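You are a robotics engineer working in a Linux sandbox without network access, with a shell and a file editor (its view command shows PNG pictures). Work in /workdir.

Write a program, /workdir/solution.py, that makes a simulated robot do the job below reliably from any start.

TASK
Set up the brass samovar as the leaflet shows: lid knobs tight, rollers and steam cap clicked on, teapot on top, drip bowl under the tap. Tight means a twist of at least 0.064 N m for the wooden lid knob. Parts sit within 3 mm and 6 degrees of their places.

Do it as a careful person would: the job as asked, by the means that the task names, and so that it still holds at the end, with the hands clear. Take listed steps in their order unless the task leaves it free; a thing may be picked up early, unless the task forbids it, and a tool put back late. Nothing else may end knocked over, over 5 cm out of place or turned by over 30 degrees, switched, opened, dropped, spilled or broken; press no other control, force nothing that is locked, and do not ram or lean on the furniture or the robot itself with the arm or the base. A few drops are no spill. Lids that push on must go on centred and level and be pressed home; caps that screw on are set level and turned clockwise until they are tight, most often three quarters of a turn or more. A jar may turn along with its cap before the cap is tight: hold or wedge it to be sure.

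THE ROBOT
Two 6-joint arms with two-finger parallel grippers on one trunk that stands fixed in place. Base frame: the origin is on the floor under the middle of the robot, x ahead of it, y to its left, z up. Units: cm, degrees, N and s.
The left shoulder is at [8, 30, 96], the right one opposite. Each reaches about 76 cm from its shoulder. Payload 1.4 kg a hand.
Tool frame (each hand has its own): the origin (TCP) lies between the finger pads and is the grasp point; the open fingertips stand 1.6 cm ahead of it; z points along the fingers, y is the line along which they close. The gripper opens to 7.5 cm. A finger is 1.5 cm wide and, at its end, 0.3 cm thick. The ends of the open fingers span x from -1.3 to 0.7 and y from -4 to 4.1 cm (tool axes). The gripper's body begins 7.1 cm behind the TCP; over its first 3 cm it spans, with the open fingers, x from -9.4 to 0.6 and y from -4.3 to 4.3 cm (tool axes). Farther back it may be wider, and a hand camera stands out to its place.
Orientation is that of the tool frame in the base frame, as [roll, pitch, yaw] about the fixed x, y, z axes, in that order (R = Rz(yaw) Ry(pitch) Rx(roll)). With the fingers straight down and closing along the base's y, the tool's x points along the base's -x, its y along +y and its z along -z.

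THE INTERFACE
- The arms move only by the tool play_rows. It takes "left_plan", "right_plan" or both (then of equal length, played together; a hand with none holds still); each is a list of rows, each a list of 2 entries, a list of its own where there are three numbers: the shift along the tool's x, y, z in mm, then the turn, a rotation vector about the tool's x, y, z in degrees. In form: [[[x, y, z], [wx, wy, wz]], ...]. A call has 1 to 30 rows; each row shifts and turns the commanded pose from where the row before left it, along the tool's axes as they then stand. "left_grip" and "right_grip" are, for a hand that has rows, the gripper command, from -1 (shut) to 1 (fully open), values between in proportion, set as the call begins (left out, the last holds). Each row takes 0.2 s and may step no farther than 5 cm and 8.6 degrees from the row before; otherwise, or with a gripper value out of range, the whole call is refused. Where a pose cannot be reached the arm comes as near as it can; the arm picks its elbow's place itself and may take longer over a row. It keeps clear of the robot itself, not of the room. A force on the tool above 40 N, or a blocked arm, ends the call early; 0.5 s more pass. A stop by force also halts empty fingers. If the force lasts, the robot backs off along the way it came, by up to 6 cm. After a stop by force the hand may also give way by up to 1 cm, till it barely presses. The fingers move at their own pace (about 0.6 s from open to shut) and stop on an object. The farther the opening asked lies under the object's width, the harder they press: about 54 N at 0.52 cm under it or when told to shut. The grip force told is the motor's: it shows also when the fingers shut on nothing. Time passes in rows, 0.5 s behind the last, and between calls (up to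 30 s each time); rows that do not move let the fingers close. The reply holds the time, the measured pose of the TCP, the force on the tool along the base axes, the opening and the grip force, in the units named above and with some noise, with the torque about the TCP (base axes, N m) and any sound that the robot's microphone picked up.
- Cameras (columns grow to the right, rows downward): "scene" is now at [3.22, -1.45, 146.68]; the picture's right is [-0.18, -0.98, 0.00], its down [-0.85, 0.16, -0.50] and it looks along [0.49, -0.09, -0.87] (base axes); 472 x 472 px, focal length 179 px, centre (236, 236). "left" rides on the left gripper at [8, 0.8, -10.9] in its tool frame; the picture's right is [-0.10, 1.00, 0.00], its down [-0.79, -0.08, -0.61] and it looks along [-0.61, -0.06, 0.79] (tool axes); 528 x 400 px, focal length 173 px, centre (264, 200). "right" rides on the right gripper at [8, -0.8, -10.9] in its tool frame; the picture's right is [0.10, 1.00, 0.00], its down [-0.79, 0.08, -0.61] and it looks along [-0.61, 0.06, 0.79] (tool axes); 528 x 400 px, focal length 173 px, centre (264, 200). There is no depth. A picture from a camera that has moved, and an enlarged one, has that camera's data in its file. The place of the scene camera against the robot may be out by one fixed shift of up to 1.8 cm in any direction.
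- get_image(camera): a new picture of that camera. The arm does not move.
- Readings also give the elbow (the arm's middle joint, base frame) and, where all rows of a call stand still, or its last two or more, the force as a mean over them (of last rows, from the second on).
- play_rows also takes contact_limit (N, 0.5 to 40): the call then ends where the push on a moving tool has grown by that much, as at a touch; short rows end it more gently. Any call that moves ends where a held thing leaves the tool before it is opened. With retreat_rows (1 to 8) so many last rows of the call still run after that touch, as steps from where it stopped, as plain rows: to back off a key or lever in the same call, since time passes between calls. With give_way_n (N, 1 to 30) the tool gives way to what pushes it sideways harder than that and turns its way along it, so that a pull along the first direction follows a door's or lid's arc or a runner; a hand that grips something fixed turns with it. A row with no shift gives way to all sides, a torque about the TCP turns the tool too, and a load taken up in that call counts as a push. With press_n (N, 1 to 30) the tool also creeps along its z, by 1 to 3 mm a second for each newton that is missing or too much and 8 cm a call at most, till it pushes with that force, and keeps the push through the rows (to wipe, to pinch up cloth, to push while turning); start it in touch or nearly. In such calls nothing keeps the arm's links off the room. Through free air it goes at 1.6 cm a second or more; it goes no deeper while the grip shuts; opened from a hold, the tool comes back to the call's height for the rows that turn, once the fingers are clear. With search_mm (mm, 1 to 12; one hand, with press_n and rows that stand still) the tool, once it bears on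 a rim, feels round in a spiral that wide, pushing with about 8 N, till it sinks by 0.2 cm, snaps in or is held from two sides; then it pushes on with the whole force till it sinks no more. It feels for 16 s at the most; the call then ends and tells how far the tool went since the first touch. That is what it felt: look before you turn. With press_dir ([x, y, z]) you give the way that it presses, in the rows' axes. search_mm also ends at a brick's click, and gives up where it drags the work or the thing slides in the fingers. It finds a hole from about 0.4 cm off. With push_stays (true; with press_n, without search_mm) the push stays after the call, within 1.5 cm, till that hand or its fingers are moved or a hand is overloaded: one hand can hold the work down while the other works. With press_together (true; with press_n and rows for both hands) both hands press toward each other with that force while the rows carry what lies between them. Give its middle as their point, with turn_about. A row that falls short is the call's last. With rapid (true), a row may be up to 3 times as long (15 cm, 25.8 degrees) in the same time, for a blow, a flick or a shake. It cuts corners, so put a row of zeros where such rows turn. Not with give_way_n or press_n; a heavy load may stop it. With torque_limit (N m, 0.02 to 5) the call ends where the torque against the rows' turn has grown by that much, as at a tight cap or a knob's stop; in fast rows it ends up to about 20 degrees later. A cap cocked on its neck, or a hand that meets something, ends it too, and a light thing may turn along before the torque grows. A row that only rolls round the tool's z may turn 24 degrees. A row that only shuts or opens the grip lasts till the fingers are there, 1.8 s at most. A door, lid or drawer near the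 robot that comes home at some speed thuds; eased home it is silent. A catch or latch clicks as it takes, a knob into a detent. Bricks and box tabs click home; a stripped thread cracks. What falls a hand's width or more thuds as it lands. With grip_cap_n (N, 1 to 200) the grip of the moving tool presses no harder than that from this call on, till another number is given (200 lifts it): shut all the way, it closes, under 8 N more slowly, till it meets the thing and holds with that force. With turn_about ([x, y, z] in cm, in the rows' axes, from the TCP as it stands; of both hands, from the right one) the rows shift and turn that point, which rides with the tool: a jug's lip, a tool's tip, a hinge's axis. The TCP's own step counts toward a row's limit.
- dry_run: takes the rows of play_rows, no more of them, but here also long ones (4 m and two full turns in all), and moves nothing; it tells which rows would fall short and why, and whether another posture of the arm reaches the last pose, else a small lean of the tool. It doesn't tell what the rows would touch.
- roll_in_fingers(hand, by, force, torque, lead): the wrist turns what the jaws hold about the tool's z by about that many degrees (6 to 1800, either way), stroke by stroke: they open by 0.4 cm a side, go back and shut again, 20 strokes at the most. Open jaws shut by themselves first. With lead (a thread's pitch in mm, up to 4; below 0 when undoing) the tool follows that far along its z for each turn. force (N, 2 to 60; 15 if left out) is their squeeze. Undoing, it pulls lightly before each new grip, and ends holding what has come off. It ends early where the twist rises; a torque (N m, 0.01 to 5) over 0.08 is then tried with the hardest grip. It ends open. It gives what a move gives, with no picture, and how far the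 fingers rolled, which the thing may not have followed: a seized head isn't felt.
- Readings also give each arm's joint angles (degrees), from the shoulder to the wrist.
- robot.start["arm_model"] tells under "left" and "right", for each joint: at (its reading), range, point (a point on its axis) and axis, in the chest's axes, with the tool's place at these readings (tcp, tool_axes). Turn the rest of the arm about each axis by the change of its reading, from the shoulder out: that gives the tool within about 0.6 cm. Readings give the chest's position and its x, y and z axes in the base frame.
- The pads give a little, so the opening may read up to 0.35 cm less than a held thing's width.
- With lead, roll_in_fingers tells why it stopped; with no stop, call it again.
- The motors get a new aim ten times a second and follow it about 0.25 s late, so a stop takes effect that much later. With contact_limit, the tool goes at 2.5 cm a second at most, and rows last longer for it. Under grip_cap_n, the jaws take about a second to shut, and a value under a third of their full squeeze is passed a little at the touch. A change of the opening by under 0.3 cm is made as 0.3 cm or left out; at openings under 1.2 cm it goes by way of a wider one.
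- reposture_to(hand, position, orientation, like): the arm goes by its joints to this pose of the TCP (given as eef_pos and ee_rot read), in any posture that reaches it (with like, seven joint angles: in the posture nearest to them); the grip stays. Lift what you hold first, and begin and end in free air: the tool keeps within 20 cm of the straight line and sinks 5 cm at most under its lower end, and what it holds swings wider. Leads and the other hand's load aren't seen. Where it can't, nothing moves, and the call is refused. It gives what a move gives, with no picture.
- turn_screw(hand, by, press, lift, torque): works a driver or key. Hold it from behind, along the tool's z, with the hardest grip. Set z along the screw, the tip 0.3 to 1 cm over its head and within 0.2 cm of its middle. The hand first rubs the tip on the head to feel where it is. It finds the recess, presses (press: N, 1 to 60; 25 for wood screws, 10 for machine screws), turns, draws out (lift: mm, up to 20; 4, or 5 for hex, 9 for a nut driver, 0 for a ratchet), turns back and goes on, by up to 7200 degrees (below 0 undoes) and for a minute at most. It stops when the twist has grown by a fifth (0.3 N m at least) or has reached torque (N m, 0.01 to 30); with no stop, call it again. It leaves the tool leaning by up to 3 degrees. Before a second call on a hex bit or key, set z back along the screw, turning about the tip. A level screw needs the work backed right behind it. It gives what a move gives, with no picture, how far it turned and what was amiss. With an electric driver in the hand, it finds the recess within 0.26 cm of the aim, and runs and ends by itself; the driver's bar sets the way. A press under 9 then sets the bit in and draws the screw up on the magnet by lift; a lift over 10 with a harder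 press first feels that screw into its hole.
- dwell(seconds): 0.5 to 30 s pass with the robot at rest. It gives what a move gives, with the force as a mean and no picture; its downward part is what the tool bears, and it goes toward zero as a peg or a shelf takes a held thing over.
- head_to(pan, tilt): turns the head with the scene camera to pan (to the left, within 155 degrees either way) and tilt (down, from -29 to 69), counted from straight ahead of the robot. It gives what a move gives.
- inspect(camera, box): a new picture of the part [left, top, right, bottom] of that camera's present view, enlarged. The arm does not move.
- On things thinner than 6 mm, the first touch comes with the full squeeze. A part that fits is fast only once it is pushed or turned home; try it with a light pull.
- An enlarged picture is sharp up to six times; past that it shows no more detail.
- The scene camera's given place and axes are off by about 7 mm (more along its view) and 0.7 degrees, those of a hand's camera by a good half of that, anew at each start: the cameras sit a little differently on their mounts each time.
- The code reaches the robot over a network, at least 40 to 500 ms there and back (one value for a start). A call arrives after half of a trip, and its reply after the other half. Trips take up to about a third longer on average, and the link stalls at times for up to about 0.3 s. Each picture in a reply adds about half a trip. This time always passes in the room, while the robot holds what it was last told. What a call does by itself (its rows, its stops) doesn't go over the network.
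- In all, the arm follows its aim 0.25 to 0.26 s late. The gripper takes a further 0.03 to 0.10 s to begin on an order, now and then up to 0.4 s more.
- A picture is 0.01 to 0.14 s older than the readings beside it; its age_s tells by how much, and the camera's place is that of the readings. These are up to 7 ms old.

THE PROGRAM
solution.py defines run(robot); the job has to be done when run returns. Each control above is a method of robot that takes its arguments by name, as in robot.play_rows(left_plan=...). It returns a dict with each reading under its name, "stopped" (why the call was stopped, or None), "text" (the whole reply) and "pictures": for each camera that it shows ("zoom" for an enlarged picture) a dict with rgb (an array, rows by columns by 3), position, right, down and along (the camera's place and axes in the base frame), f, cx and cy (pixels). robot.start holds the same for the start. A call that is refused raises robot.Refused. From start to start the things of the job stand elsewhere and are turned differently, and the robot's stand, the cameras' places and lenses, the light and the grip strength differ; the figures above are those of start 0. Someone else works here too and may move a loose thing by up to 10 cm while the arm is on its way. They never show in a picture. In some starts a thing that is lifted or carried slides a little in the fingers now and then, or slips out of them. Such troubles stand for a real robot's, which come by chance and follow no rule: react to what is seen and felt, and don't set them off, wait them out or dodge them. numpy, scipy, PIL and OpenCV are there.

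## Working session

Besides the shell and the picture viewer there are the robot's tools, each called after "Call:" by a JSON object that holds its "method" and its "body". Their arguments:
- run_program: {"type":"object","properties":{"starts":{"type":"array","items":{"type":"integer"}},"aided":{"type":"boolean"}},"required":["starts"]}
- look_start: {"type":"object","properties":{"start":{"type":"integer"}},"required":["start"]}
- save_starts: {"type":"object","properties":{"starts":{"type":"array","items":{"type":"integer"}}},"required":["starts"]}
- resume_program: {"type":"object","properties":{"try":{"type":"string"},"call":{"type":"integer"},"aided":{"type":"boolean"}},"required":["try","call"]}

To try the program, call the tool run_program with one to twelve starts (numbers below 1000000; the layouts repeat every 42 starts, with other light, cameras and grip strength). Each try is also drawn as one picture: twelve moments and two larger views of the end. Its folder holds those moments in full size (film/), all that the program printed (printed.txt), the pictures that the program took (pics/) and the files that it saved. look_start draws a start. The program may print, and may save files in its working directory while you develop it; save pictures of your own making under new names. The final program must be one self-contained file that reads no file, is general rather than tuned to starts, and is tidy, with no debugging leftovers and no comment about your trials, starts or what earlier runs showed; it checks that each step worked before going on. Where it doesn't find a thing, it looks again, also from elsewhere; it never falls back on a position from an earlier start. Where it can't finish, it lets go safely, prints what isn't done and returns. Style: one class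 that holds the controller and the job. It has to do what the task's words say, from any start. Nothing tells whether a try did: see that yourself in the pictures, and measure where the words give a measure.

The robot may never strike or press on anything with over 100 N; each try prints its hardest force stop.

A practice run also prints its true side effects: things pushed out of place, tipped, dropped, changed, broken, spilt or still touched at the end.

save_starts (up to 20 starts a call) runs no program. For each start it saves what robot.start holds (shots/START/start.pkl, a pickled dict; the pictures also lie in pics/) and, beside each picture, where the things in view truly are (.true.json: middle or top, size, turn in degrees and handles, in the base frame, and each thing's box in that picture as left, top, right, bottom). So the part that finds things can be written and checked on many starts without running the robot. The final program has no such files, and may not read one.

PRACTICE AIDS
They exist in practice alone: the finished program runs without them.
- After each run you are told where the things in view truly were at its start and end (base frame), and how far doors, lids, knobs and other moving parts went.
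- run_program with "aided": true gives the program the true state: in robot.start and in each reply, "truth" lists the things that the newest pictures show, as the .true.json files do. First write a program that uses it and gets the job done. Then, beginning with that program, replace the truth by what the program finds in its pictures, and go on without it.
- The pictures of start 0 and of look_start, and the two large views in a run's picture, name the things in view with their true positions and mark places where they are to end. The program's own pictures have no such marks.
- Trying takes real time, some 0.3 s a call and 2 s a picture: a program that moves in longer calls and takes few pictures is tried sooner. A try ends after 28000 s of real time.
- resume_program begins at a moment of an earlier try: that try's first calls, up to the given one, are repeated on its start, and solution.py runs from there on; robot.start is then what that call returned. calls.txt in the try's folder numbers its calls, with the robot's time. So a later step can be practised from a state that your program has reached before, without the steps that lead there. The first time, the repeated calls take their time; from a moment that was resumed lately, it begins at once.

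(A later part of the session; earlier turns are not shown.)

```bash
cd /workdir; cat shapes0.py; cat cal.py; cat m4.py; cat m5.py; cat lay.py; cat views.py; cat solution.py
```

```text
from cal import *
def prof(p): return np.array(p).reshape(-1,2)
def sam(p):
    s=Shape(.43)
    b=p[0]
    s.box((-b,b),(-b,b),(p[1],p[2]))
    s.lathe([(p[3],p[2]),(p[3],p[4]),(p[5],p[6]),(p[5],p[7]),(p[8],p[9]),(p[10],p[11]),(p[12],p[13]),(p[14],p[15]),(p[16],p[17]),(p[18],p[19]),(p[20],p[21]-.1),(p[20],p[21]),(p[22],p[21]),(p[22],9),(p[23],9),(p[23],p[24]-.15),(p[25],p[24]),(p[26],p[24]),(p[26],9)])
    for sx in (-1,1):
        for sy in (-1,1):
            xs=(sx*p[27],sx*p[28]);s.box(xs,(sy*5.6,sy*p[29]),(p[30],p[31]))
            s.box(xs,(sy*p[32],sy*p[29]),(p[31],p[35]));s.box(xs,(sy*p[33],sy*p[34]),(p[31],p[35]))
    s.lathe([(0,p[36]),(p[37],p[36]),(p[38],p[39]),(p[38],p[40]),(p[41],p[40]),(p[41],7.4)],(p[42],0,0))
    s.tube([(-6,0,p[43]),(-9.2,0,p[43])],p[44])
    s.tube([(-10.8,0,p[43]),(p[45],0,p[43]),(p[46],0,p[47]),(p[48],0,p[49])],p[50])
    return s
p_sam=[5.5,1.3,1.9, 4.6,2.3, 2.8,3.4,5.2, 3.0,5.7, 5.3,6.9, 6.45,8.8, 6.6,12, 6.5,15.3, 6.15,16.8, 6.35,17.2,5.8, 2.05,20.6,1.95,1.75, 2.7,3.1,10.1,14.1,14.7,9.7,8.7,9.1,15.35, 6.8,.75,1.0,7.1,9.7,.6,-10,8.15,.6,-12,-12.65,7.6,-13,6.1,.45]
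def knob(p): return Shape(.093).lathe([(.2,0),(p[0],0),(p[0],p[1]),(p[2],p[3]),(p[4],p[5]),(p[6],p[7]),(p[8],p[9]),(0,p[10])])
p_knob=[.8,.4,.62,.65,1.03,1.05,1.08,1.8,.72,2.28,2.4]
def roller(p): return Shape(.17).lathe([(0,-p[0]),(p[1],-p[0]),(p[1],-p[2]),(p[3],-p[2]),(p[4],-p[5]),(p[4],p[5]),(p[3],p[2]),(p[1],p[2]),(p[1],p[0]),(0,p[0])],axis=X)
p_roller=[3.15,.22,2.6,.68,.85,1.5]
def key(p):
    s=Shape(.17).lathe([(0,0),(p[0],0),(p[1],p[2]),(p[3],p[4]),(p[5],p[4]),(p[5],p[6]),(p[7],p[8]),(p[9],p[10]),(0,p[10])])
    a=np.arange(13)*np.pi/6
    for y,z in((-p[11],p[12]),(p[11],p[12]),(0,p[13])): s.tube(np.c_[0*a,y+p[14]*np.cos(a),z+p[14]*np.sin(a)],p[15])
    return s
p_key=[.35,.5,.25,.52,2.0,.82,2.25,.38,2.55,.3,3.3,.93,4.0,5.12,.68,.2]
def lid(p):
    s=Shape(.31).lathe([(5.4,0),(p[0],0),(p[0],p[1]),(p[2],p[1]),(p[2],p[3]),(4.5,p[4]),(p[5],p[6]),(p[5],p[7]),(p[8],p[9]),(p[10],p[9]),(p[10],p[11]),(5.4,p[11])]);s.spacing=.13
    for y in(-1,1): s.lathe([(p[12],p[4]),(p[12],p[13]-.1),(p[12]-.07,p[13]),(0,p[13])],(0,y*p[14],0))
    return s.lathe([(p[15],p[4]),(p[15],p[16]-.12),(p[15]-.08,p[16]),(0,p[16])],(-p[17],0,0))
p_lid=[5.7,.4,6.6,.6,1.05,2.6,1.3,2.25,2.48,2.4,2.2,.6,.2,2.1,4.5,.33,1.8,4.6]
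def steam(p): return Shape(.083).lathe([(.35,0),(p[0],0),(p[0],p[1]),(p[2],p[3]),(0,p[4])])
p_steam=[.74,1.05,.5,1.42,1.5]
def cap(p): return Shape(.13).lathe([(0,0),(p[0],0),(p[0],p[1]),(p[2],p[1]),(p[2],p[3]),(p[4],p[5]),(p[6],p[7]),(p[6],p[8]),(p[9],p[8]+.03),(p[9],p[10]),(p[11],p[12]),(0,p[13])])
p_flue=[1.7,.6,2.25,.85,1.3,1.2,.38,1.4,1.65,.75,2.2,.52,2.45,2.5]
p_tlid=[1.9,.6,2.6,.8,1.5,1.3,.4,1.5,1.8,.72,2.5,.5,2.75,2.8]
def crown(p): return Shape(.27).lathe([(p[0],0),(p[1],0),(p[1],p[2]),(p[3],p[4]),(p[3],p[5]),(p[6],p[5]),(p[6],p[7]),(p[0],p[7]),(p[0],0)])
p_crown=[2.7,2.95,4.5,3.6,5.2,6,3.25,5.4]
def bowl(p): return Shape(.23).lathe([(0,0),(p[0],0),(p[0],p[1]),(p[2],p[3]),(p[4],p[5]),(p[6],p[5]),(p[2]-.2,p[3]),(p[0]-.2,p[1]+.1),(0,p[1]+.1)])
p_bowl=[1.7,.4,2.7,1.9,2.9,3,2.72]
def pot(p):
    s=Shape(.27).lathe([(0,0),(p[0],0),(p[0],p[1]),(p[2],p[3]),(p[4],p[5]),(p[6],p[7]),(p[8],p[9]),(p[10],p[11]),(p[12],p[13]),(p[14],p[13]),(p[14],6.2),(3.8,3),(0,.5)])
    s.tube([(0,-y,z) for y,z in prof(p[15:27])],p[27])
    return s.tube([(0,y,z) for y,z in prof(p[28:36])],p[36:40])
p_pot=[2.8,.4,3.9,1.5,4.3,3,3.8,4.8,2.4,6.1,2.55,6.6,2.6,7,2.1, 3.2,5.3,5.2,5.6,6.5,5.2,7,4.2,6.2,2.9,4.2,2.2,.45, 4,2.2,5.6,3.2,6.4,4.9,7.6,6.4,.75,.6,.5,.42]
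def board(p):
    c=p[0];pts=[(sx*(p[1]-k),sy*(p[2]-k),z) for sx in(-1,1) for sy in(-1,1) for k,z in((0,0),(0,p[3]-c),(c,p[3]))]
    return Shape(.61).block(pts)
def flat(p): return Shape(.61).box((-p[0],p[0]),(-p[1],p[1]),(p[3],p[2]))
MK=dict(sam=sam,knob=knob,roller=roller,key=key,lid=lid,steam=steam,flue=cap,tlid=cap,crown=crown,bowl=bowl,pot=pot,wood=flat,green=flat)
P0=dict(sam=p_sam,knob=p_knob,roller=p_roller,key=p_key,lid=p_lid,steam=p_steam,flue=p_flue,tlid=p_tlid,crown=p_crown,bowl=p_bowl,pot=p_pot,wood=[10,14,1,0],green=[10,14,1,0])
P0={k:np.array(v,float) for k,v in P0.items()}
def gripper_screen(): return Shape(1).block([(x,y,z) for x,y,z in [(.7,-.6,1.9),(.7,.6,1.9),(-1.4,-.6,1.9),(-1.4,.6,1.9),(1,-2.8,-6),(1,2.8,-6),(-9,-2.8,-6),(-9,2.8,-6)]],False).box((-9.6,1.2),(-5,5),(-10,-5.5),False).box((-8,-1),(-3.3,3.3),(-20,-9),False)
from dv import *
def matches(groups,C0):
    sift=cv2.SIFT_create(contrastThreshold=0.012,enable_precise_upscale=True);F=[];names=list(groups)
    for n in names:
        R,D,S=[],[],[]
        for p in groups[n]:
            k,d=sift.detectAndCompute(cv2.cvtColor(p['rgb'],cv2.COLOR_RGB2GRAY),None)
            if d is None: continue
            uv=np.array([a.pt for a in k])+.5
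            R.append((uv-[p['cx'],p['cy']])/p['f']);D.append(np.sqrt(d/d.sum(1,keepdims=True)));S.append(np.full(len(k),1/p['f']))
        F.append((np.vstack(R),np.vstack(D).astype(np.float32),np.concatenate(S)))
    M=[];bf=cv2.BFMatcher()
    for i in range(len(names)):
        for j in range(i):
            m=[a for a,b in bf.knnMatch(F[i][1],F[j][1],k=2) if a.distance<.78*b.distance]
            if len(m)<14: continue
            a=np.array([x.queryIdx for x in m]);b=np.array([x.trainIdx for x in m])
            ra=np.c_[F[i][0][a],np.ones(len(a))];rb=np.c_[F[j][0][b],np.ones(len(b))]
            ok=norm(ra-rb,axis=1)>.05;Ci,Cj=C0[names[i]],C0[names[j]]
            ok&=np.abs(np.cross(unit(ra@Ci[:3,:3].T),unit(rb@Cj[:3,:3].T))@unit(Ci[:3,3]-Cj[:3,3]))<.15
            if ok.sum()<12: continue
            a,b,ra,rb=a[ok],b[ok],ra[ok],rb[ok]
            E,inl=cv2.findEssentialMat(ra[:,:2],rb[:,:2],np.eye(3),cv2.RANSAC,.999,.004)
            if inl is None or inl.sum()<12: continue
            k=inl.ravel()>0
            M.append((names[i],names[j],ra[k],rb[k],np.hypot(F[i][2][a[k]],F[j][2][b[k]])))
    return M
def epi(Ci,Cj,ra,rb,s):
    t=Ci[:3,3]-Cj[:3,3];Ex=Ci[:3,:3].T@np.array([[0,-t[2],t[1]],[t[2],0,-t[0]],[-t[1],t[0],0]])@Cj[:3,:3]
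    la=rb@Ex.T;lb=ra@Ex
    return (ra*la).sum(1)/np.sqrt((la[:,:2]**2).sum(1)+(lb[:,:2]**2).sum(1))/s*2
def joint(pics,free,priors,slacks,M=(),cams=None,makers=None,params=None,p0=None,psig=.15,escale=2):
    """makers: {frame or tuple(frames): (key, fn)}; params {key: array}"""
    frames=list(free);nf=6*len(frames);idx={f:6*i for i,f in enumerate(frames)}
    off={};n=nf
    for k in (params or {}): off[k]=n;n+=len(params[k])
    for slack in slacks:
        shapes={}
        for f,(k,fn) in (makers or {}).items():
            if k not in shapes:
                base=fn(params[k]);pert=[]
                for i in range(len(params[k])):
                    q=params[k].copy();q[i]+=1e-5;pert.append(fn(q))
                shapes[k]=(base,pert)
            f.shape=shapes[k][0]
        H0=np.zeros((n,n));g0=np.zeros(n)
        for f in frames:
            i=idx[f];I=information(free[f]);H0[i:i+6,i:i+6]=I;g0[i:i+6]=-I@twist(inv(priors[f])@f.T)
        for k in off:
            sg=np.broadcast_to(psig[k] if isinstance(psig,dict) else psig,len(params[k]))
            ii=np.arange(off[k],off[k]+len(params[k]));H0[ii,ii]=1/sg**2;g0[ii]=-(params[k]-p0[k])/sg**2
        for a,b,ra,rb,s in M:
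            A,B=cams[a],cams[b];r=epi(A.world,B.world,ra,rb,s);J=[]
            for w in (0,1):
                for d in np.eye(6)*1e-3:
                    J.append((epi(A.world@untwist(d*(1-w)),B.world@untwist(d*w),ra,rb,s)-r)/1e-3)
            J=np.array(J).T;w=1/(1+(r/(escale*max(1,slack*12)))**2)**2*min(1,60/len(r))*.5;ii=np.r_[idx[A]:idx[A]+6,idx[B]:idx[B]+6]
            H0[np.ix_(ii,ii)]+=J.T@(J*w[:,None]);g0[ii]-=J.T@(w*r)
        terms=[]
        for pic in pics:
            for t in pic.things:
                pts,px,nm,dep,ol=pic.edges(t)
                if len(pts)<4: continue
                sl=np.c_[nm,-(nm*(px-pic.centre)).sum(1)/pic.f];sl=(sl*(pic.f/dep)[:,None])@pic.camera.world[:3,:3].T
                rows=np.c_[sl,np.radians(np.cross(pts,sl))];J=[];ii=[]
                for f in frames:
                    s=t.carried_by(f)-pic.camera.carried_by(f)
                    if s: J.append(s*rows@adjoint(f.world));ii+=range(idx[f],idx[f]+6)
                if makers and t in makers:
                    k=makers[t][0];base,pert=shapes[k];eye=apply(inv(t.world),pic.camera.world[:3,3]);e0=base.every[pic.last]
                    for i,sh in enumerate(pert):
                        sh.edges(eye)
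                        d=(sh.every[pic.last]-e0)/1e-5 if sh.every.shape==base.every.shape else 0*e0
                        d[norm(d,axis=1)>20]=0
                        J.append(((d@t.world[:3,:3].T)*sl).sum(1)[:,None]);ii.append(off[k]+i)
                if not J: continue
                width=np.clip(slack*pic.f/dep,.9,20);noise=np.hypot(.5,.02*pic.f/dep)*np.sqrt(max(len(pts)/40,1))
                terms.append((np.array(ii),np.hstack(J),width,np.where(ol,1,.5)/noise**2,*pic.peaks(px,nm,int(2.5*width.max())+1)))
        step=np.zeros(n)
        for nar in (1,1,1,.8,.65,.5):
            H,g=H0.copy(),g0.copy()
            for ii,J,width,trust,o,wt in terms:
                width=np.maximum(width*nar,.8);L=wt*np.exp(-.5*((o-(J@step[ii])[:,None])/width[:,None])**2);tot=L.sum(1)
                tg=(L**2*o).sum(1)/((L**2).sum(1)+1e-30);w=trust*tot/(tot+.25)
                H[np.ix_(ii,ii)]+=J.T@(J*w[:,None]);g[ii]+=J.T@(w*tg)
            step=np.linalg.solve(H,g)
        for f in frames: f.T=f.T@untwist(step[idx[f]:idx[f]+6])
        for k in off: params[k]=params[k]+step[off[k]:off[k]+len(params[k])]
    sd=np.sqrt(np.diag(inv(H)))
    return {k:sd[off[k]:off[k]+len(params[k])] for k in off}
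from shapes0 import *
from m1 import P,grp,M,C0,groups
import lib
C=pickle.load(open('tmp/cams.pk','rb'));cams={n:Frame(C[n]) for n in C}
cams['v5'].T=pose(C0['v5'][:3,3]+[-.2,-.6,0],C['v5'][:3,:3]);cams['v14'].T=pose(C0['v14'][:3,3]+[-.3,.6,-.5],turn([-2.8,-2.8,.8])@C0['v14'][:3,:3])
par={k:v.copy() for k,v in P0.items()}
O=dict(sam=('sam',(56.43,-8,74),0),k1=('knob',(54.7,30.2,75),0),k2=('knob',(35.8,32,74),0),r1=('roller',(43.7,24.7,75.85),0),r2=('roller',(53.5,24.7,75.85),0),key=('key',(62.8,25.3,74),-55),
 lid=('lid',(50,13.3,75),110),steam=('steam',(50,-23.1,75),0),flue=('flue',(53.5,-25.3,75),0),flue0=('flue',(53.9,-28.4,75),0),tlid=('tlid',(37.3,-19.5,74.55),0),crown=('crown',(42.7,-30,75),0),bowl=('bowl',(53.6,-36.2,75),0),
 pot=('pot',(46.4,-52.3,74),65),wood=('wood',(48.5,19.5,74),0),green=('green',(47.9,-34.8,74),-2))
F={n:Frame(upright(p,y),MK[k](par[k])) for n,(k,p,y) in O.items()}
pics={}
for k in P:
    g=grp(k);early=g in('scene','v0','v1','v2','v3','v4','v5','v6')
    th=[f for n,f in F.items() if n!=('flue' if early else 'flue0') and not(g in('v0','v1','v2','v3','v4','v5','v6') and n=='flue0')]
    scr=[] if g=='scene' else [Frame(inv(lib.cam_in_tool(P[k]['cam'])),gripper_screen(),cams[g])]
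    pics[k]=Picture(P[k],cams[g],th,scr)
pl=list(pics.values());pri={f:f.T.copy() for f in list(F.values())+list(cams.values())}
fr={c:[1,1,1,2,2,2] for c in cams.values()}
for n,f in F.items(): fr[f]=[.04,.04,0.01,0,0,.4]
fr[F['sam']]=[.1,.04,0,0,0,.4];fr[F['pot']]=[.3,.3,0,0,0,.5];fr[F['tlid']]=[.3,.3,.3,20,20,0];fr[F['r1']]=fr[F['r2']]=[.04,.04,.03,0,0,.4]
mk={f:(O[n][0],MK[O[n][0]]) for n,f in F.items()}
if __name__=='__main__':
  ps=[p for k,p in pics.items() if grp(k)=='scene']
  snap(ps,F['tlid'],grid_moves(F['tlid'].T,[.6,.6,.3,24,24,0],[.2,.2,.3,6,6,1]),.1)
  for n in cams:
    if n!='scene':
        ps=[p for k,p in pics.items() if grp(k)==n];snap(ps,cams[n],grid_moves(cams[n].T,[.8,.8,.8,0,0,0],[.1,.1,.2,1,1,1]),.08)
  pri[F['tlid']]=F['tlid'].T.copy()
  joint(pl,fr,pri,[.25,.2,.15],M,cams)
  ps={k:.15 for k in par};ps['wood']=ps['green']=.04
  sd=joint(pl,fr,pri,[.2,.15,.12,.1,.07,.05,.04],M,cams,mk,par,P0,ps)
  for k in par: print(k,par[k].round(2).tolist())
  for n in cams: print(n,cams[n].T[:3,3]-C0[n][:3,3],rotvec(cams[n].T@inv(C0[n])))
  for n in F: print(n,twist(inv(pri[F[n]])@F[n].T))
  pickle.dump((par,{n:c.T for n,c in cams.items()},{n:f.T for n,f in F.items()}),open('tmp/fit1.pk','wb'))
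  sel=['015','019','023','021','038','048','042','081','076','067','070','057','061','063','053','080']
  sheet([overlay(p,.95,k,True) for s in sel for k,p in pics.items() if k.startswith(s)],4)
from cal import *
from m1 import groups,C0
import lib
par,C,_=pickle.load(open('tmp/fit1.pk','rb'))
def torque(h,q):
    T,L=lib.fk(h,q,True);ms=[(apply(L[1],(0,0,13)),1.2),(apply(L[2],(12,0,5)),.9),(apply(L[3],(4,0,2)),.45),(apply(L[4],(3,0,0)),.4),(apply(L[5],(8,0,0)),.6)]
    s=lib.SG[h];ax=[-s*Z,L[1][:3,1],L[2][:3,1],L[3][:3,1],s*L[4][:3,2],-s*L[5][:3,0]]
    return np.array([sum(np.cross(p-L[j][:3,3],-Z*m*9.81)@ax[j] for k,(p,m) in enumerate(ms) if k+1>=j)/100 for j in range(6)]),ax,L
for h in('left','right'):
  for mode in ('off','off+flex','off+flex+lash'):
    rows,ys,ns=[],[],[]
    for n in C:
        if groups[n][0]['cam']!=h or n=='v20': continue
        q=lib.ik(h,C0[n]@inv(lib.cam_in_tool(h)));tq,ax,L=torque(h,q);c=C0[n][:3,3]
        J=np.array([np.r_[np.radians(np.cross(a,c-l[:3,3])),a] for a,l in zip(ax,L)]).T
        Mo=np.zeros((6,6));Mo[:3,:3]=Mo[3:,3:]=C0[n][:3,:3]
        A=[J*2,Mo*[.3,.3,.3,.4,.4,.4]]
        if 'flex' in mode:A.append(J*tq*[0,.3,.3,1,1,1])
        if 'lash' in mode:A.append(J*np.tanh(tq/.05)*.5)
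        rows.append(np.hstack(A));ys.append(np.r_[C[n][:3,3]-c,rotvec(C[n]@inv(C0[n]))]);ns.append((n,tq))
    W=np.tile([10,10,10,5,5,5],len(ys));A=np.vstack(rows)*W[:,None];y=np.concatenate(ys)*W
    x=np.linalg.solve(A.T@A+np.eye(A.shape[1]),A.T@y);r=((y-A@x)/W).reshape(-1,6)
    print(h,mode,'rms',np.sqrt((r**2).mean(0)),'off',x[:6]*2,'mount',x[6:12]*.35,'flex',x[12:18]*[0,.3,.3,1,1,1] if len(x)>12 else'',x[18:]*.5)
  for (n,tq),e in zip(ns,r):print('   ',n,e,tq)
import json,glob,sys,pickle
import numpy as np
def things(s):
    d={}
    for c in ('scene','left','right'):
        for t in json.load(open(f'shots/{s}/pics/000_{c}.true.json'))['things']:
            d[(t['name'],tuple(t['centre']))]=t
    return list(d.values())
if __name__=='__main__':
    S=[int(a) for a in sys.argv[1:]]
    names=sorted({t['name'] for s in S for t in things(s)})
    for n in names:
        print(n)
        for s in S:
            for t in things(s):
                if t['name']==n: print('  ',s,t['centre'],t['size'],t['yaw'],t['tilt'],t['foot_top_z'])
from lib import *
S=np.array([56.4,-8,0])
K1=(54.7,30.2,76.2);K2=(35.8,32,75.2);R1=(43.7,24.7,75.8);LID=(50,13.3,76.2);KEY=(62.8,25.3,77)
V=[
('left',(24,36,81),K2,38,[(K2,4,'knob'),((40,29,76),12,'stand'),(R1,8,'roller')]),
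('left',(38,39,84),R1,35,[(R1,8,'roller'),(K2,4,'knob'),(LID,15,'lid')]),
('left',(46,38,83),KEY,36,[(KEY,8,'key'),(K1,4,'knob')]),
('left',(50,20,85),KEY,30,[(KEY,8,'key'),(K1,4,'knob')]),
('left',(40,22,95),(46,22,76),12,[(R1,8,'roller'),(LID,15,'lid'),((40,30,76),8,'stand')]),
('left',(32,16,82),LID,38,[(LID,15,'lid'),(LID,7,'lid'),(R1,8,'roller')]),
('left',(38,12,92),LID,20,[(LID,15,'lid'),(LID,7,'lid')]),
('left',(36,10,90),(56,-8,86),30,[((54,-8,85),24,'sam'),((46,-8,81),9,'tap'),((56,1,90),9,'fork')]),
('left',(50,14,96),(56,0,90),30,[((56,-8,88),22,'sam'),((46,-8,81),9,'tap'),((56,1,90),9,'fork')]),
('left',(42,4,106),(56,-6,91),20,[((56,-8,88),22,'sam'),((46,-8,81),9,'tap'),((56,1,90),9,'fork')]),
('left',(24,30,110),(40,30,74),10,[]),
('right',(26,-22,81),(37.2,-19.4,75.9),38,[((37.2,-19.4,75.9),7,'tlid'),((42.7,-30,78),10,'crown'),((54,-8,85),24,'sam')]),
('right',(28,-36,82),(42.7,-30,78),40,[((42.7,-30,78),10,'crown'),((37.2,-19.4,75.9),7,'tlid'),((46.1,-52.2,77.5),16,'pot')]),
('right',(34,-64,83),(46.1,-52.2,77.5),38,[((46.1,-52.2,77.5),16,'pot')]),
('right',(36,-48,94),(46.1,-52.2,77.5),20,[((46.1,-52.2,77.5),16,'pot'),((42.7,-30,78),10,'crown')]),
('right',(42,-42,84),(53.6,-34,76.5),40,[((53.6,-36.2,76.5),8,'bowl'),((53.9,-28.4,76.2),6,'flue'),((50,-23.1,75.7),3,'steam')]),
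('right',(42,-32,94),(52,-30,76.5),15,[((53.6,-36.2,76.5),8,'bowl'),((53.9,-28.4,76.2),6,'flue'),((50,-23.1,75.7),3,'steam'),((42.7,-30,78),10,'crown')]),
('right',(37,-19,83),(52,-26,76),36,[((53.9,-28.4,76.2),6,'flue'),((50,-23.1,75.7),3,'steam'),((53.6,-36.2,76.5),8,'bowl'),((46,-8,81),9,'tap')]),
('right',(42,-28,88),(52,-8,84),25,[((54,-8,85),24,'sam'),((46,-8,81),9,'tap'),((56,-17,90),9,'fork')]),
('right',(30,-10,90),(56,-8,87),25,[((54,-8,85),24,'sam'),((46,-8,81),9,'tap'),((56,-17,90),9,'fork')]),
('right',(38,-9,97),(50,-8,84),15,[((54,-8,85),24,'sam'),((46,-8,81),9,'tap'),((56,-17,90),9,'fork')]),
]
if __name__=='__main__':
  for h,c,t,a,_ in V:
    T=view_pose(h,np.array(c,float),t,a);print(h,c,(T@[0,0,1.6,1])[:3],round(margin(h,T)),ik(h,T))
import sys; sys.path.insert(0,'/workdir')
from views import *
def run(robot):
    d=Dev(robot)
    d.goj('left',pose((25,40,104),hand_rot(20,20)),grip=-1)
    d.goj('right',pose((25,-45,104),hand_rot(-30,20)),grip=-1)
    d.r=robot.head_to(pan=0,tilt=52)
    f=d.pic('scene','map')
    for y in (36,18,0,-18,-36,-52):
        for x in (42,60): d.zoom(f,(x,y,74),32,'map')
    d.zoom(f,(54,-8,85),28,'sam')
    for i,(h,c,t,a,zs) in enumerate(V):
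        c=np.array(c,float)
        if i in(7,8,18,19): c=c-3*unit(np.array(t)-c)
        if i==9: c=np.array([38,8,106.]);a=25
        T=view_pose(h,c,t,a)
        up=lambda A:pose([A[0,3],A[1,3],max(A[2,3],min(A[2,3]+9,100))],A[:3,:3])
        if margin(h,T)<0: print('skip',i);continue
        if margin(h,up(d.cmd[h]))>0: d.goj(h,up(d.cmd[h]))
        if margin(h,up(T))>0: d.goj(h,up(T))
        d.goj(h,T)
        print(i,d.tool(h)[:3,3]-T[:3,3],rv(d.tool(h)[:3,:3]@T[:3,:3].T),d.r[h+'_contact_force'])
        f=d.pic(h,f'v{i}')
        for p,s,n in zs: d.zoom(f,p,s*1.25,f'v{i}_{n}')
```

View /workdir/start0/pics/000_scene.png

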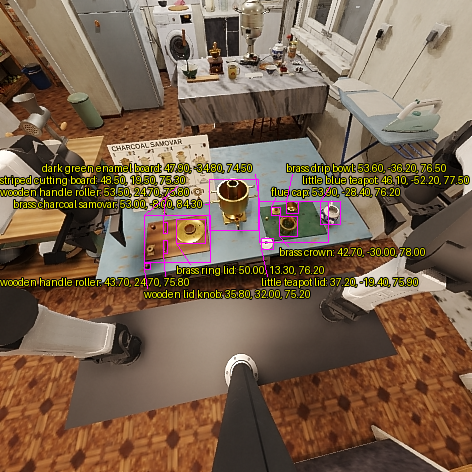

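View /workdir/runs/004_start0/pics/002_zoom.png

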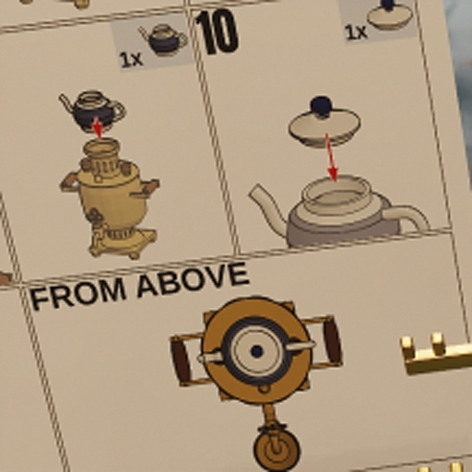

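```bash
cd /workdir; ls runs runs/004_start0/pics runs/006_start0 | head -150; cat shots/0/pics/000_scene.true.json | head -120; cat runs/006_start0/printed.txt | tail -40
```

```text
runs:
002_start0
003_start0
004_start0
005_start0
006_start0

runs/004_start0/pics:
000_left.json
000_left.png
000_right.json
000_right.png
000_scene.json
000_scene.png
001_zoom.json
001_zoom.png
002_zoom.json
002_zoom.png
003_zoom.json
003_zoom.png
004_zoom.json
004_zoom.png
033_left.json
033_left.png

runs/006_start0:
000_map.pkl
001_map.pkl
002_map.pkl
003_map.pkl
004_map.pkl
005_map.pkl
006_map.pkl
007_map.pkl
008_map.pkl
009_map.pkl
010_map.pkl
011_map.pkl
012_map.pkl
013_sam.pkl
014_v0.pkl
015_v0_knob.pkl
016_v0_stand.pkl
017_v0_roller.pkl
018_v1.pkl
019_v1_roller.pkl
020_v1_knob.pkl
021_v1_lid.pkl
022_v2.pkl
023_v2_key.pkl
024_v2_knob.pkl
025_v3.pkl
026_v3_key.pkl
027_v3_knob.pkl
028_v4.pkl
029_v4_roller.pkl
030_v4_lid.pkl
031_v4_stand.pkl
032_v5.pkl
033_v5_lid.pkl
034_v5_lid.pkl
035_v5_roller.pkl
036_v6.pkl
037_v6_lid.pkl
038_v6_lid.pkl
039_v7.pkl
040_v7_sam.pkl
041_v7_tap.pkl
042_v7_fork.pkl
043_v8.pkl
044_v8_sam.pkl
045_v8_tap.pkl
046_v8_fork.pkl
047_v9.pkl
048_v9_sam.pkl
049_v9_tap.pkl
050_v9_fork.pkl
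051_v10.pkl
052_v11.pkl
053_v11_tlid.pkl
054_v11_crown.pkl
055_v11_sam.pkl
056_v12.pkl
057_v12_crown.pkl
058_v12_tlid.pkl
059_v12_pot.pkl
060_v13.pkl
061_v13_pot.pkl
062_v14.pkl
063_v14_pot.pkl
064_v14_crown.pkl
065_v15.pkl
066_v15_bowl.pkl
067_v15_flue.pkl
068_v15_steam.pkl
069_v16.pkl
070_v16_bowl.pkl
071_v16_flue.pkl
072_v16_steam.pkl
073_v16_crown.pkl
074_v17.pkl
075_v17_flue.pkl
076_v17_steam.pkl
077_v17_bowl.pkl
078_v17_tap.pkl
079_v18.pkl
080_v18_sam.pkl
081_v18_tap.pkl
082_v18_fork.pkl
083_v19.pkl
084_v19_sam.pkl
085_v19_tap.pkl
086_v19_fork.pkl
087_v20.pkl
088_v20_sam.pkl
089_v20_tap.pkl
090_v20_fork.pkl
ba.pk
calls.txt
film
film.png
pics
printed.txt
solution.py
{"time_s": 0.0, "things": [{"name": "brass charcoal samovar", "centre": [53.0, -8.0, 84.3], "size": [20.2, 20.1, 20.6], "yaw": -90.0, "tilt": 0, "foot_top_z": [74.0, 94.6], "box": [209, 179, 258, 230]}, {"name": "brass ring lid", "centre": [50.0, 13.3, 76.2], "size": [13.2, 13.2, 2.4], "yaw": 20.0, "tilt": 0, "foot_top_z": [75.0, 77.4], "box": [176, 219, 205, 243]}, {"name": "brass tap key", "centre": [62.8, 25.3, 77.0], "size": [3.7, 1.6, 6.0], "yaw": -145.0, "tilt": 0, "foot_top_z": [74.0, 80.0]}, {"name": "flue cap", "centre": [53.9, -28.4, 76.2], "size": [4.5, 4.5, 2.5], "yaw": 178.0, "tilt": 0, "foot_top_z": [75.0, 77.5], "box": [271, 207, 280, 215]}, {"name": "brass crown", "centre": [42.7, -30.0, 78.0], "size": [7.4, 7.2, 6.0], "yaw": 178.0, "tilt": 0, "foot_top_z": [75.0, 81.0], "box": [279, 216, 297, 236]}, {"name": "little blue teapot", "centre": [46.1, -52.2, 77.5], "size": [15.4, 8.6, 7.0], "yaw": -25.0, "tilt": 0, "foot_top_z": [74.0, 81.0], "handles": [[52.2, -55.0, 78.4]], "box": [320, 201, 340, 224]}, {"name": "little teapot lid", "centre": [37.2, -19.4, 75.9], "size": [5.2, 5.2, 2.8], "yaw":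 -63.0, "tilt": 18, "foot_top_z": [73.6, 78.2], "box": [261, 238, 273, 249]}, {"name": "brass drip bowl", "centre": [53.6, -36.2, 76.5], "size": [5.8, 5.8, 3.0], "yaw": 178.0, "tilt": 0, "foot_top_z": [75.0, 78.0], "box": [286, 201, 298, 213]}, {"name": "wooden lid knob", "centre": [54.7, 30.2, 76.2], "size": [2.2, 2.1, 2.4], "yaw": 116.0, "tilt": 0, "foot_top_z": [75.0, 77.4]}, {"name": "wooden handle roller", "centre": [43.7, 24.7, 75.8], "size": [1.7, 6.3, 1.7], "yaw": 90.0, "tilt": 0, "foot_top_z": [75.0, 76.7], "box": [163, 240, 167, 253]}, {"name": "wooden lid knob", "centre": [35.8, 32.0, 75.2], "size": [2.2, 2.1, 2.4], "yaw": -167.0, "tilt": 0, "foot_top_z": [74.0, 76.4], "box": [144, 263, 150, 269]}, {"name": "wooden handle roller", "centre": [53.5, 24.7, 75.8], "size": [1.7, 6.3, 1.7], "yaw": 90.0, "tilt": 0, "foot_top_z": [75.0, 76.7], "box": [163, 222, 167, 233]}, {"name": "small steam cap", "centre": [50.0, -23.1, 75.7], "size": [1.5, 1.5, 1.5], "yaw": 178.0, "tilt": 0, "foot_top_z": [75.0, 76.5]}, {"name": "striped cutting board", "centre": [48.5, 19.5, 75.3], "size": [20.0, 28.0, 2.6], "yaw": 0.0, "tilt": 0, "foot_top_z": [74.0, 76.6], "box": [144, 215, 210, 262]}, {"name": "dark green enamel board", "centre": [47.9, -34.8, 74.5], "size": [20.0, 28.0, 1.0], "yaw": 178.0, "tilt": 0, "foot_top_z": [74.0, 75.0], "box": [259, 201, 328, 242]}]}0 [0.18 0.18 0.2 ] [0.01 0.04 0.43] [-0.1, 0.4, 1.5]
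1 [0.31 0.24 0.52] [ 0.45 -0.43  0.41] [-0.4, 0.0, 1.3]
2 [0.16 0.09 0.85] [ 0.38 -0.95 -0.55] [-0.6, 1.2, 1.4]
3 [0.18 0.03 0.99] [-0.14 -0.61 -0.47] [-1.5, 1.7, 2.6]
4 [ 0.23 -0.04  0.29] [ 0.6  -1.07  0.32] [-1.8, -0.6, -0.3]
5 [ 0.24 -0.14  0.37] [-0.63 -0.29  0.02] [-0.1, -0.2, 1.4]
6 [ 0.25 -0.11  0.92] [ 0.29 -1.   -0.31] [-0.1, -0.5, 0.8]
7 [0.17 0.13 0.7 ] [-0.28 -0.23  0.79] [-0.1, 0.4, 1.6]
8 [-0.04 -0.11  0.81] [-0.05 -0.39  0.51] [0.1, -0.5, 1.4]
9 [ 0.22 -0.01 -0.9 ] [ 0.24  0.78 -0.8 ] [-0.4, 0.2, -1.7]
10 [ 0.03 -0.26  0.09] [-0.39  0.86 -0.57] [3.2, -0.1, 1.5]
11 [0.11 0.07 0.16] [-0.17  0.04  0.16] [1.2, -0.3, 2.4]
12 [ 0.22 -0.1  -0.  ] [ 0.13  0.12 -0.22] [0.0, -0.5, 1.8]
13 [0.02 0.16 0.18] [-0.84  0.54  0.25] [-0.7, 3.0, -0.2]
14 [ 0.16 -0.15  0.81] [-0.11 -0.77  0.24] [0.7, -0.7, 2.4]
15 [ 0.29 -0.34  0.66] [-0.51 -0.26 -0.66] [0.5, -0.9, 1.4]
16 [0.22 0.09 0.81] [ 0.6  -0.97  0.15] [0.0, -0.7, 1.2]
17 [0.23 0.08 0.48] [-0.02 -0.24  0.4 ] [-0.1, -0.2, 0.9]
18 [0.12 0.07 0.35] [-0.62 -0.22 -0.34] [0.2, 0.1, 1.7]
19 [0.03 0.14 0.41] [ 0.07 -0.06  0.59] [-0.2, -0.4, 1.6]
20 [0.17 0.22 2.57] [ 0.59 -2.55  0.48] [-0.3, -0.1, 9.6]
```

```bash
cd /workdir; cat pm.py mont.py; python3 -c "
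import pickle,numpy as np
par,C,T=pickle.load(open('tmp/fit1.pk','rb'))
for k in par: print(k,np.round(par[k],2).tolist())
"
```

```text
import sys,pickle,numpy as np
from PIL import Image, ImageDraw
def pm(files,out,cols,scale,flip=True):
    ims=[]
    for f in files:
        p=pickle.load(open(f,'rb'));a=p['rgb']
        if flip and p['cam']!='scene':a=a[::-1,::-1]
        i=Image.fromarray(np.ascontiguousarray(a));i=i.resize((int(i.width*scale),int(i.height*scale)),Image.LANCZOS)
        ImageDraw.Draw(i).text((3,3),f.split('/')[-1],fill=(0,255,0));ims.append(i)
    w=max(i.width for i in ims);h=max(i.height for i in ims);cols=min(cols,len(ims))
    M=Image.new('RGB',(w*cols,h*((len(ims)+cols-1)//cols)))
    for k,i in enumerate(ims):M.paste(i,((k%cols)*w,(k//cols)*h))
    M.save(out)
if __name__=='__main__': pm(sys.argv[4:],sys.argv[1],int(sys.argv[2]),float(sys.argv[3]))
import sys
from PIL import Image, ImageDraw
def mont(files,out,cols=3,scale=1.0):
    ims=[Image.open(f).convert('RGB') for f in files]
    ims=[i.resize((int(i.width*scale),int(i.height*scale)),Image.LANCZOS) for i in ims]
    w=max(i.width for i in ims);h=max(i.height for i in ims)
    cols=min(cols,len(ims))
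    rows=(len(ims)+cols-1)//cols
    M=Image.new('RGB',(w*cols,h*rows))
    for k,i in enumerate(ims):
        ImageDraw.Draw(i).text((3,3),'/'.join(files[k].split('/')[-3:]).replace('/pics',''),fill=(0,255,0))
        M.paste(i,((k%cols)*w,(k//cols)*h))
    M.save(out)
if __name__=='__main__':
    mont(sys.argv[4:],sys.argv[1],int(sys.argv[2]),float(sys.argv[3]))
sam [5.42, 1.29, 1.91, 4.39, 2.58, 2.78, 3.24, 5.28, 2.95, 5.84, 5.22, 6.66, 6.55, 8.49, 6.76, 12.04, 6.58, 15.35, 6.12, 16.86, 6.53, 17.23, 5.92, 2.18, 20.66, 1.88, 1.81, 2.61, 3.05, 10.08, 14.11, 14.67, 9.73, 8.73, 9.08, 15.37, 6.86, 0.72, 1.08, 7.3, 9.64, 0.7, -9.82, 8.22, 0.62, -12.02, -12.4, 7.57, -12.87, 6.06, 0.47]
knob [0.77, 0.29, 0.56, 0.5, 0.98, 0.85, 1.1, 1.83, 0.85, 2.27, 2.42]
roller [3.14, 0.11, 2.48, 0.72, 1.0, 1.5]
key [0.34, 0.48, 0.27, 0.45, 2.26, 0.86, 2.29, 0.36, 2.53, 0.25, 3.49, 0.91, 4.09, 5.3, 0.71, 0.21]
lid [5.64, 0.82, 6.61, 0.85, 1.61, 2.7, 1.3, 2.21, 2.59, 2.44, 2.27, 0.51, 0.24, 2.06, 4.61, 0.41, 1.87, 4.63]
steam [0.75, 1.0, 0.52, 1.39, 1.5]
flue [1.59, 0.84, 2.26, 0.87, 1.22, 1.12, 0.4, 1.47, 1.63, 0.78, 2.25, 0.69, 2.4, 2.67]
tlid [2.11, 0.74, 2.63, 0.76, 1.31, 1.32, 0.41, 1.46, 1.88, 0.71, 2.53, 0.5, 2.7, 2.8]
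crown [2.75, 2.96, 4.46, 3.7, 5.21, 6.0, 3.33, 5.34]
bowl [1.7, 0.21, 2.67, 1.43, 2.9, 3.02, 2.71]
pot [2.65, 0.62, 3.9, 1.8, 4.33, 2.98, 3.7, 5.07, 2.24, 5.98, 2.52, 6.58, 2.56, 6.71, 2.2, 3.25, 5.09, 5.3, 5.61, 6.32, 5.48, 7.08, 4.02, 6.26, 3.13, 4.22, 2.16, 0.38, 3.86, 2.41, 5.43, 3.5, 6.07, 5.32, 7.32, 6.66, 0.52, 0.58, 0.57, 0.55]
wood [9.96, 13.98, 0.89, 0.09]
green [9.9, 13.92, 0.91, 0.07]
```

```bash
cd /workdir/runs/006_start0; python3 /workdir/pm.py /workdir/tmp/a.png 4 0.85 015* 016* 019* 023* 034* 038* 040* 041* 042* 048* 053* 057* 061* 063* 067* 071* 076* 072* 050* 014*; cd /workdir; python3 mont.py tmp/b.png 2 1.3 runs/004_start0/pics/00[1-4]_zoom.png
```

```text
(no output)
```

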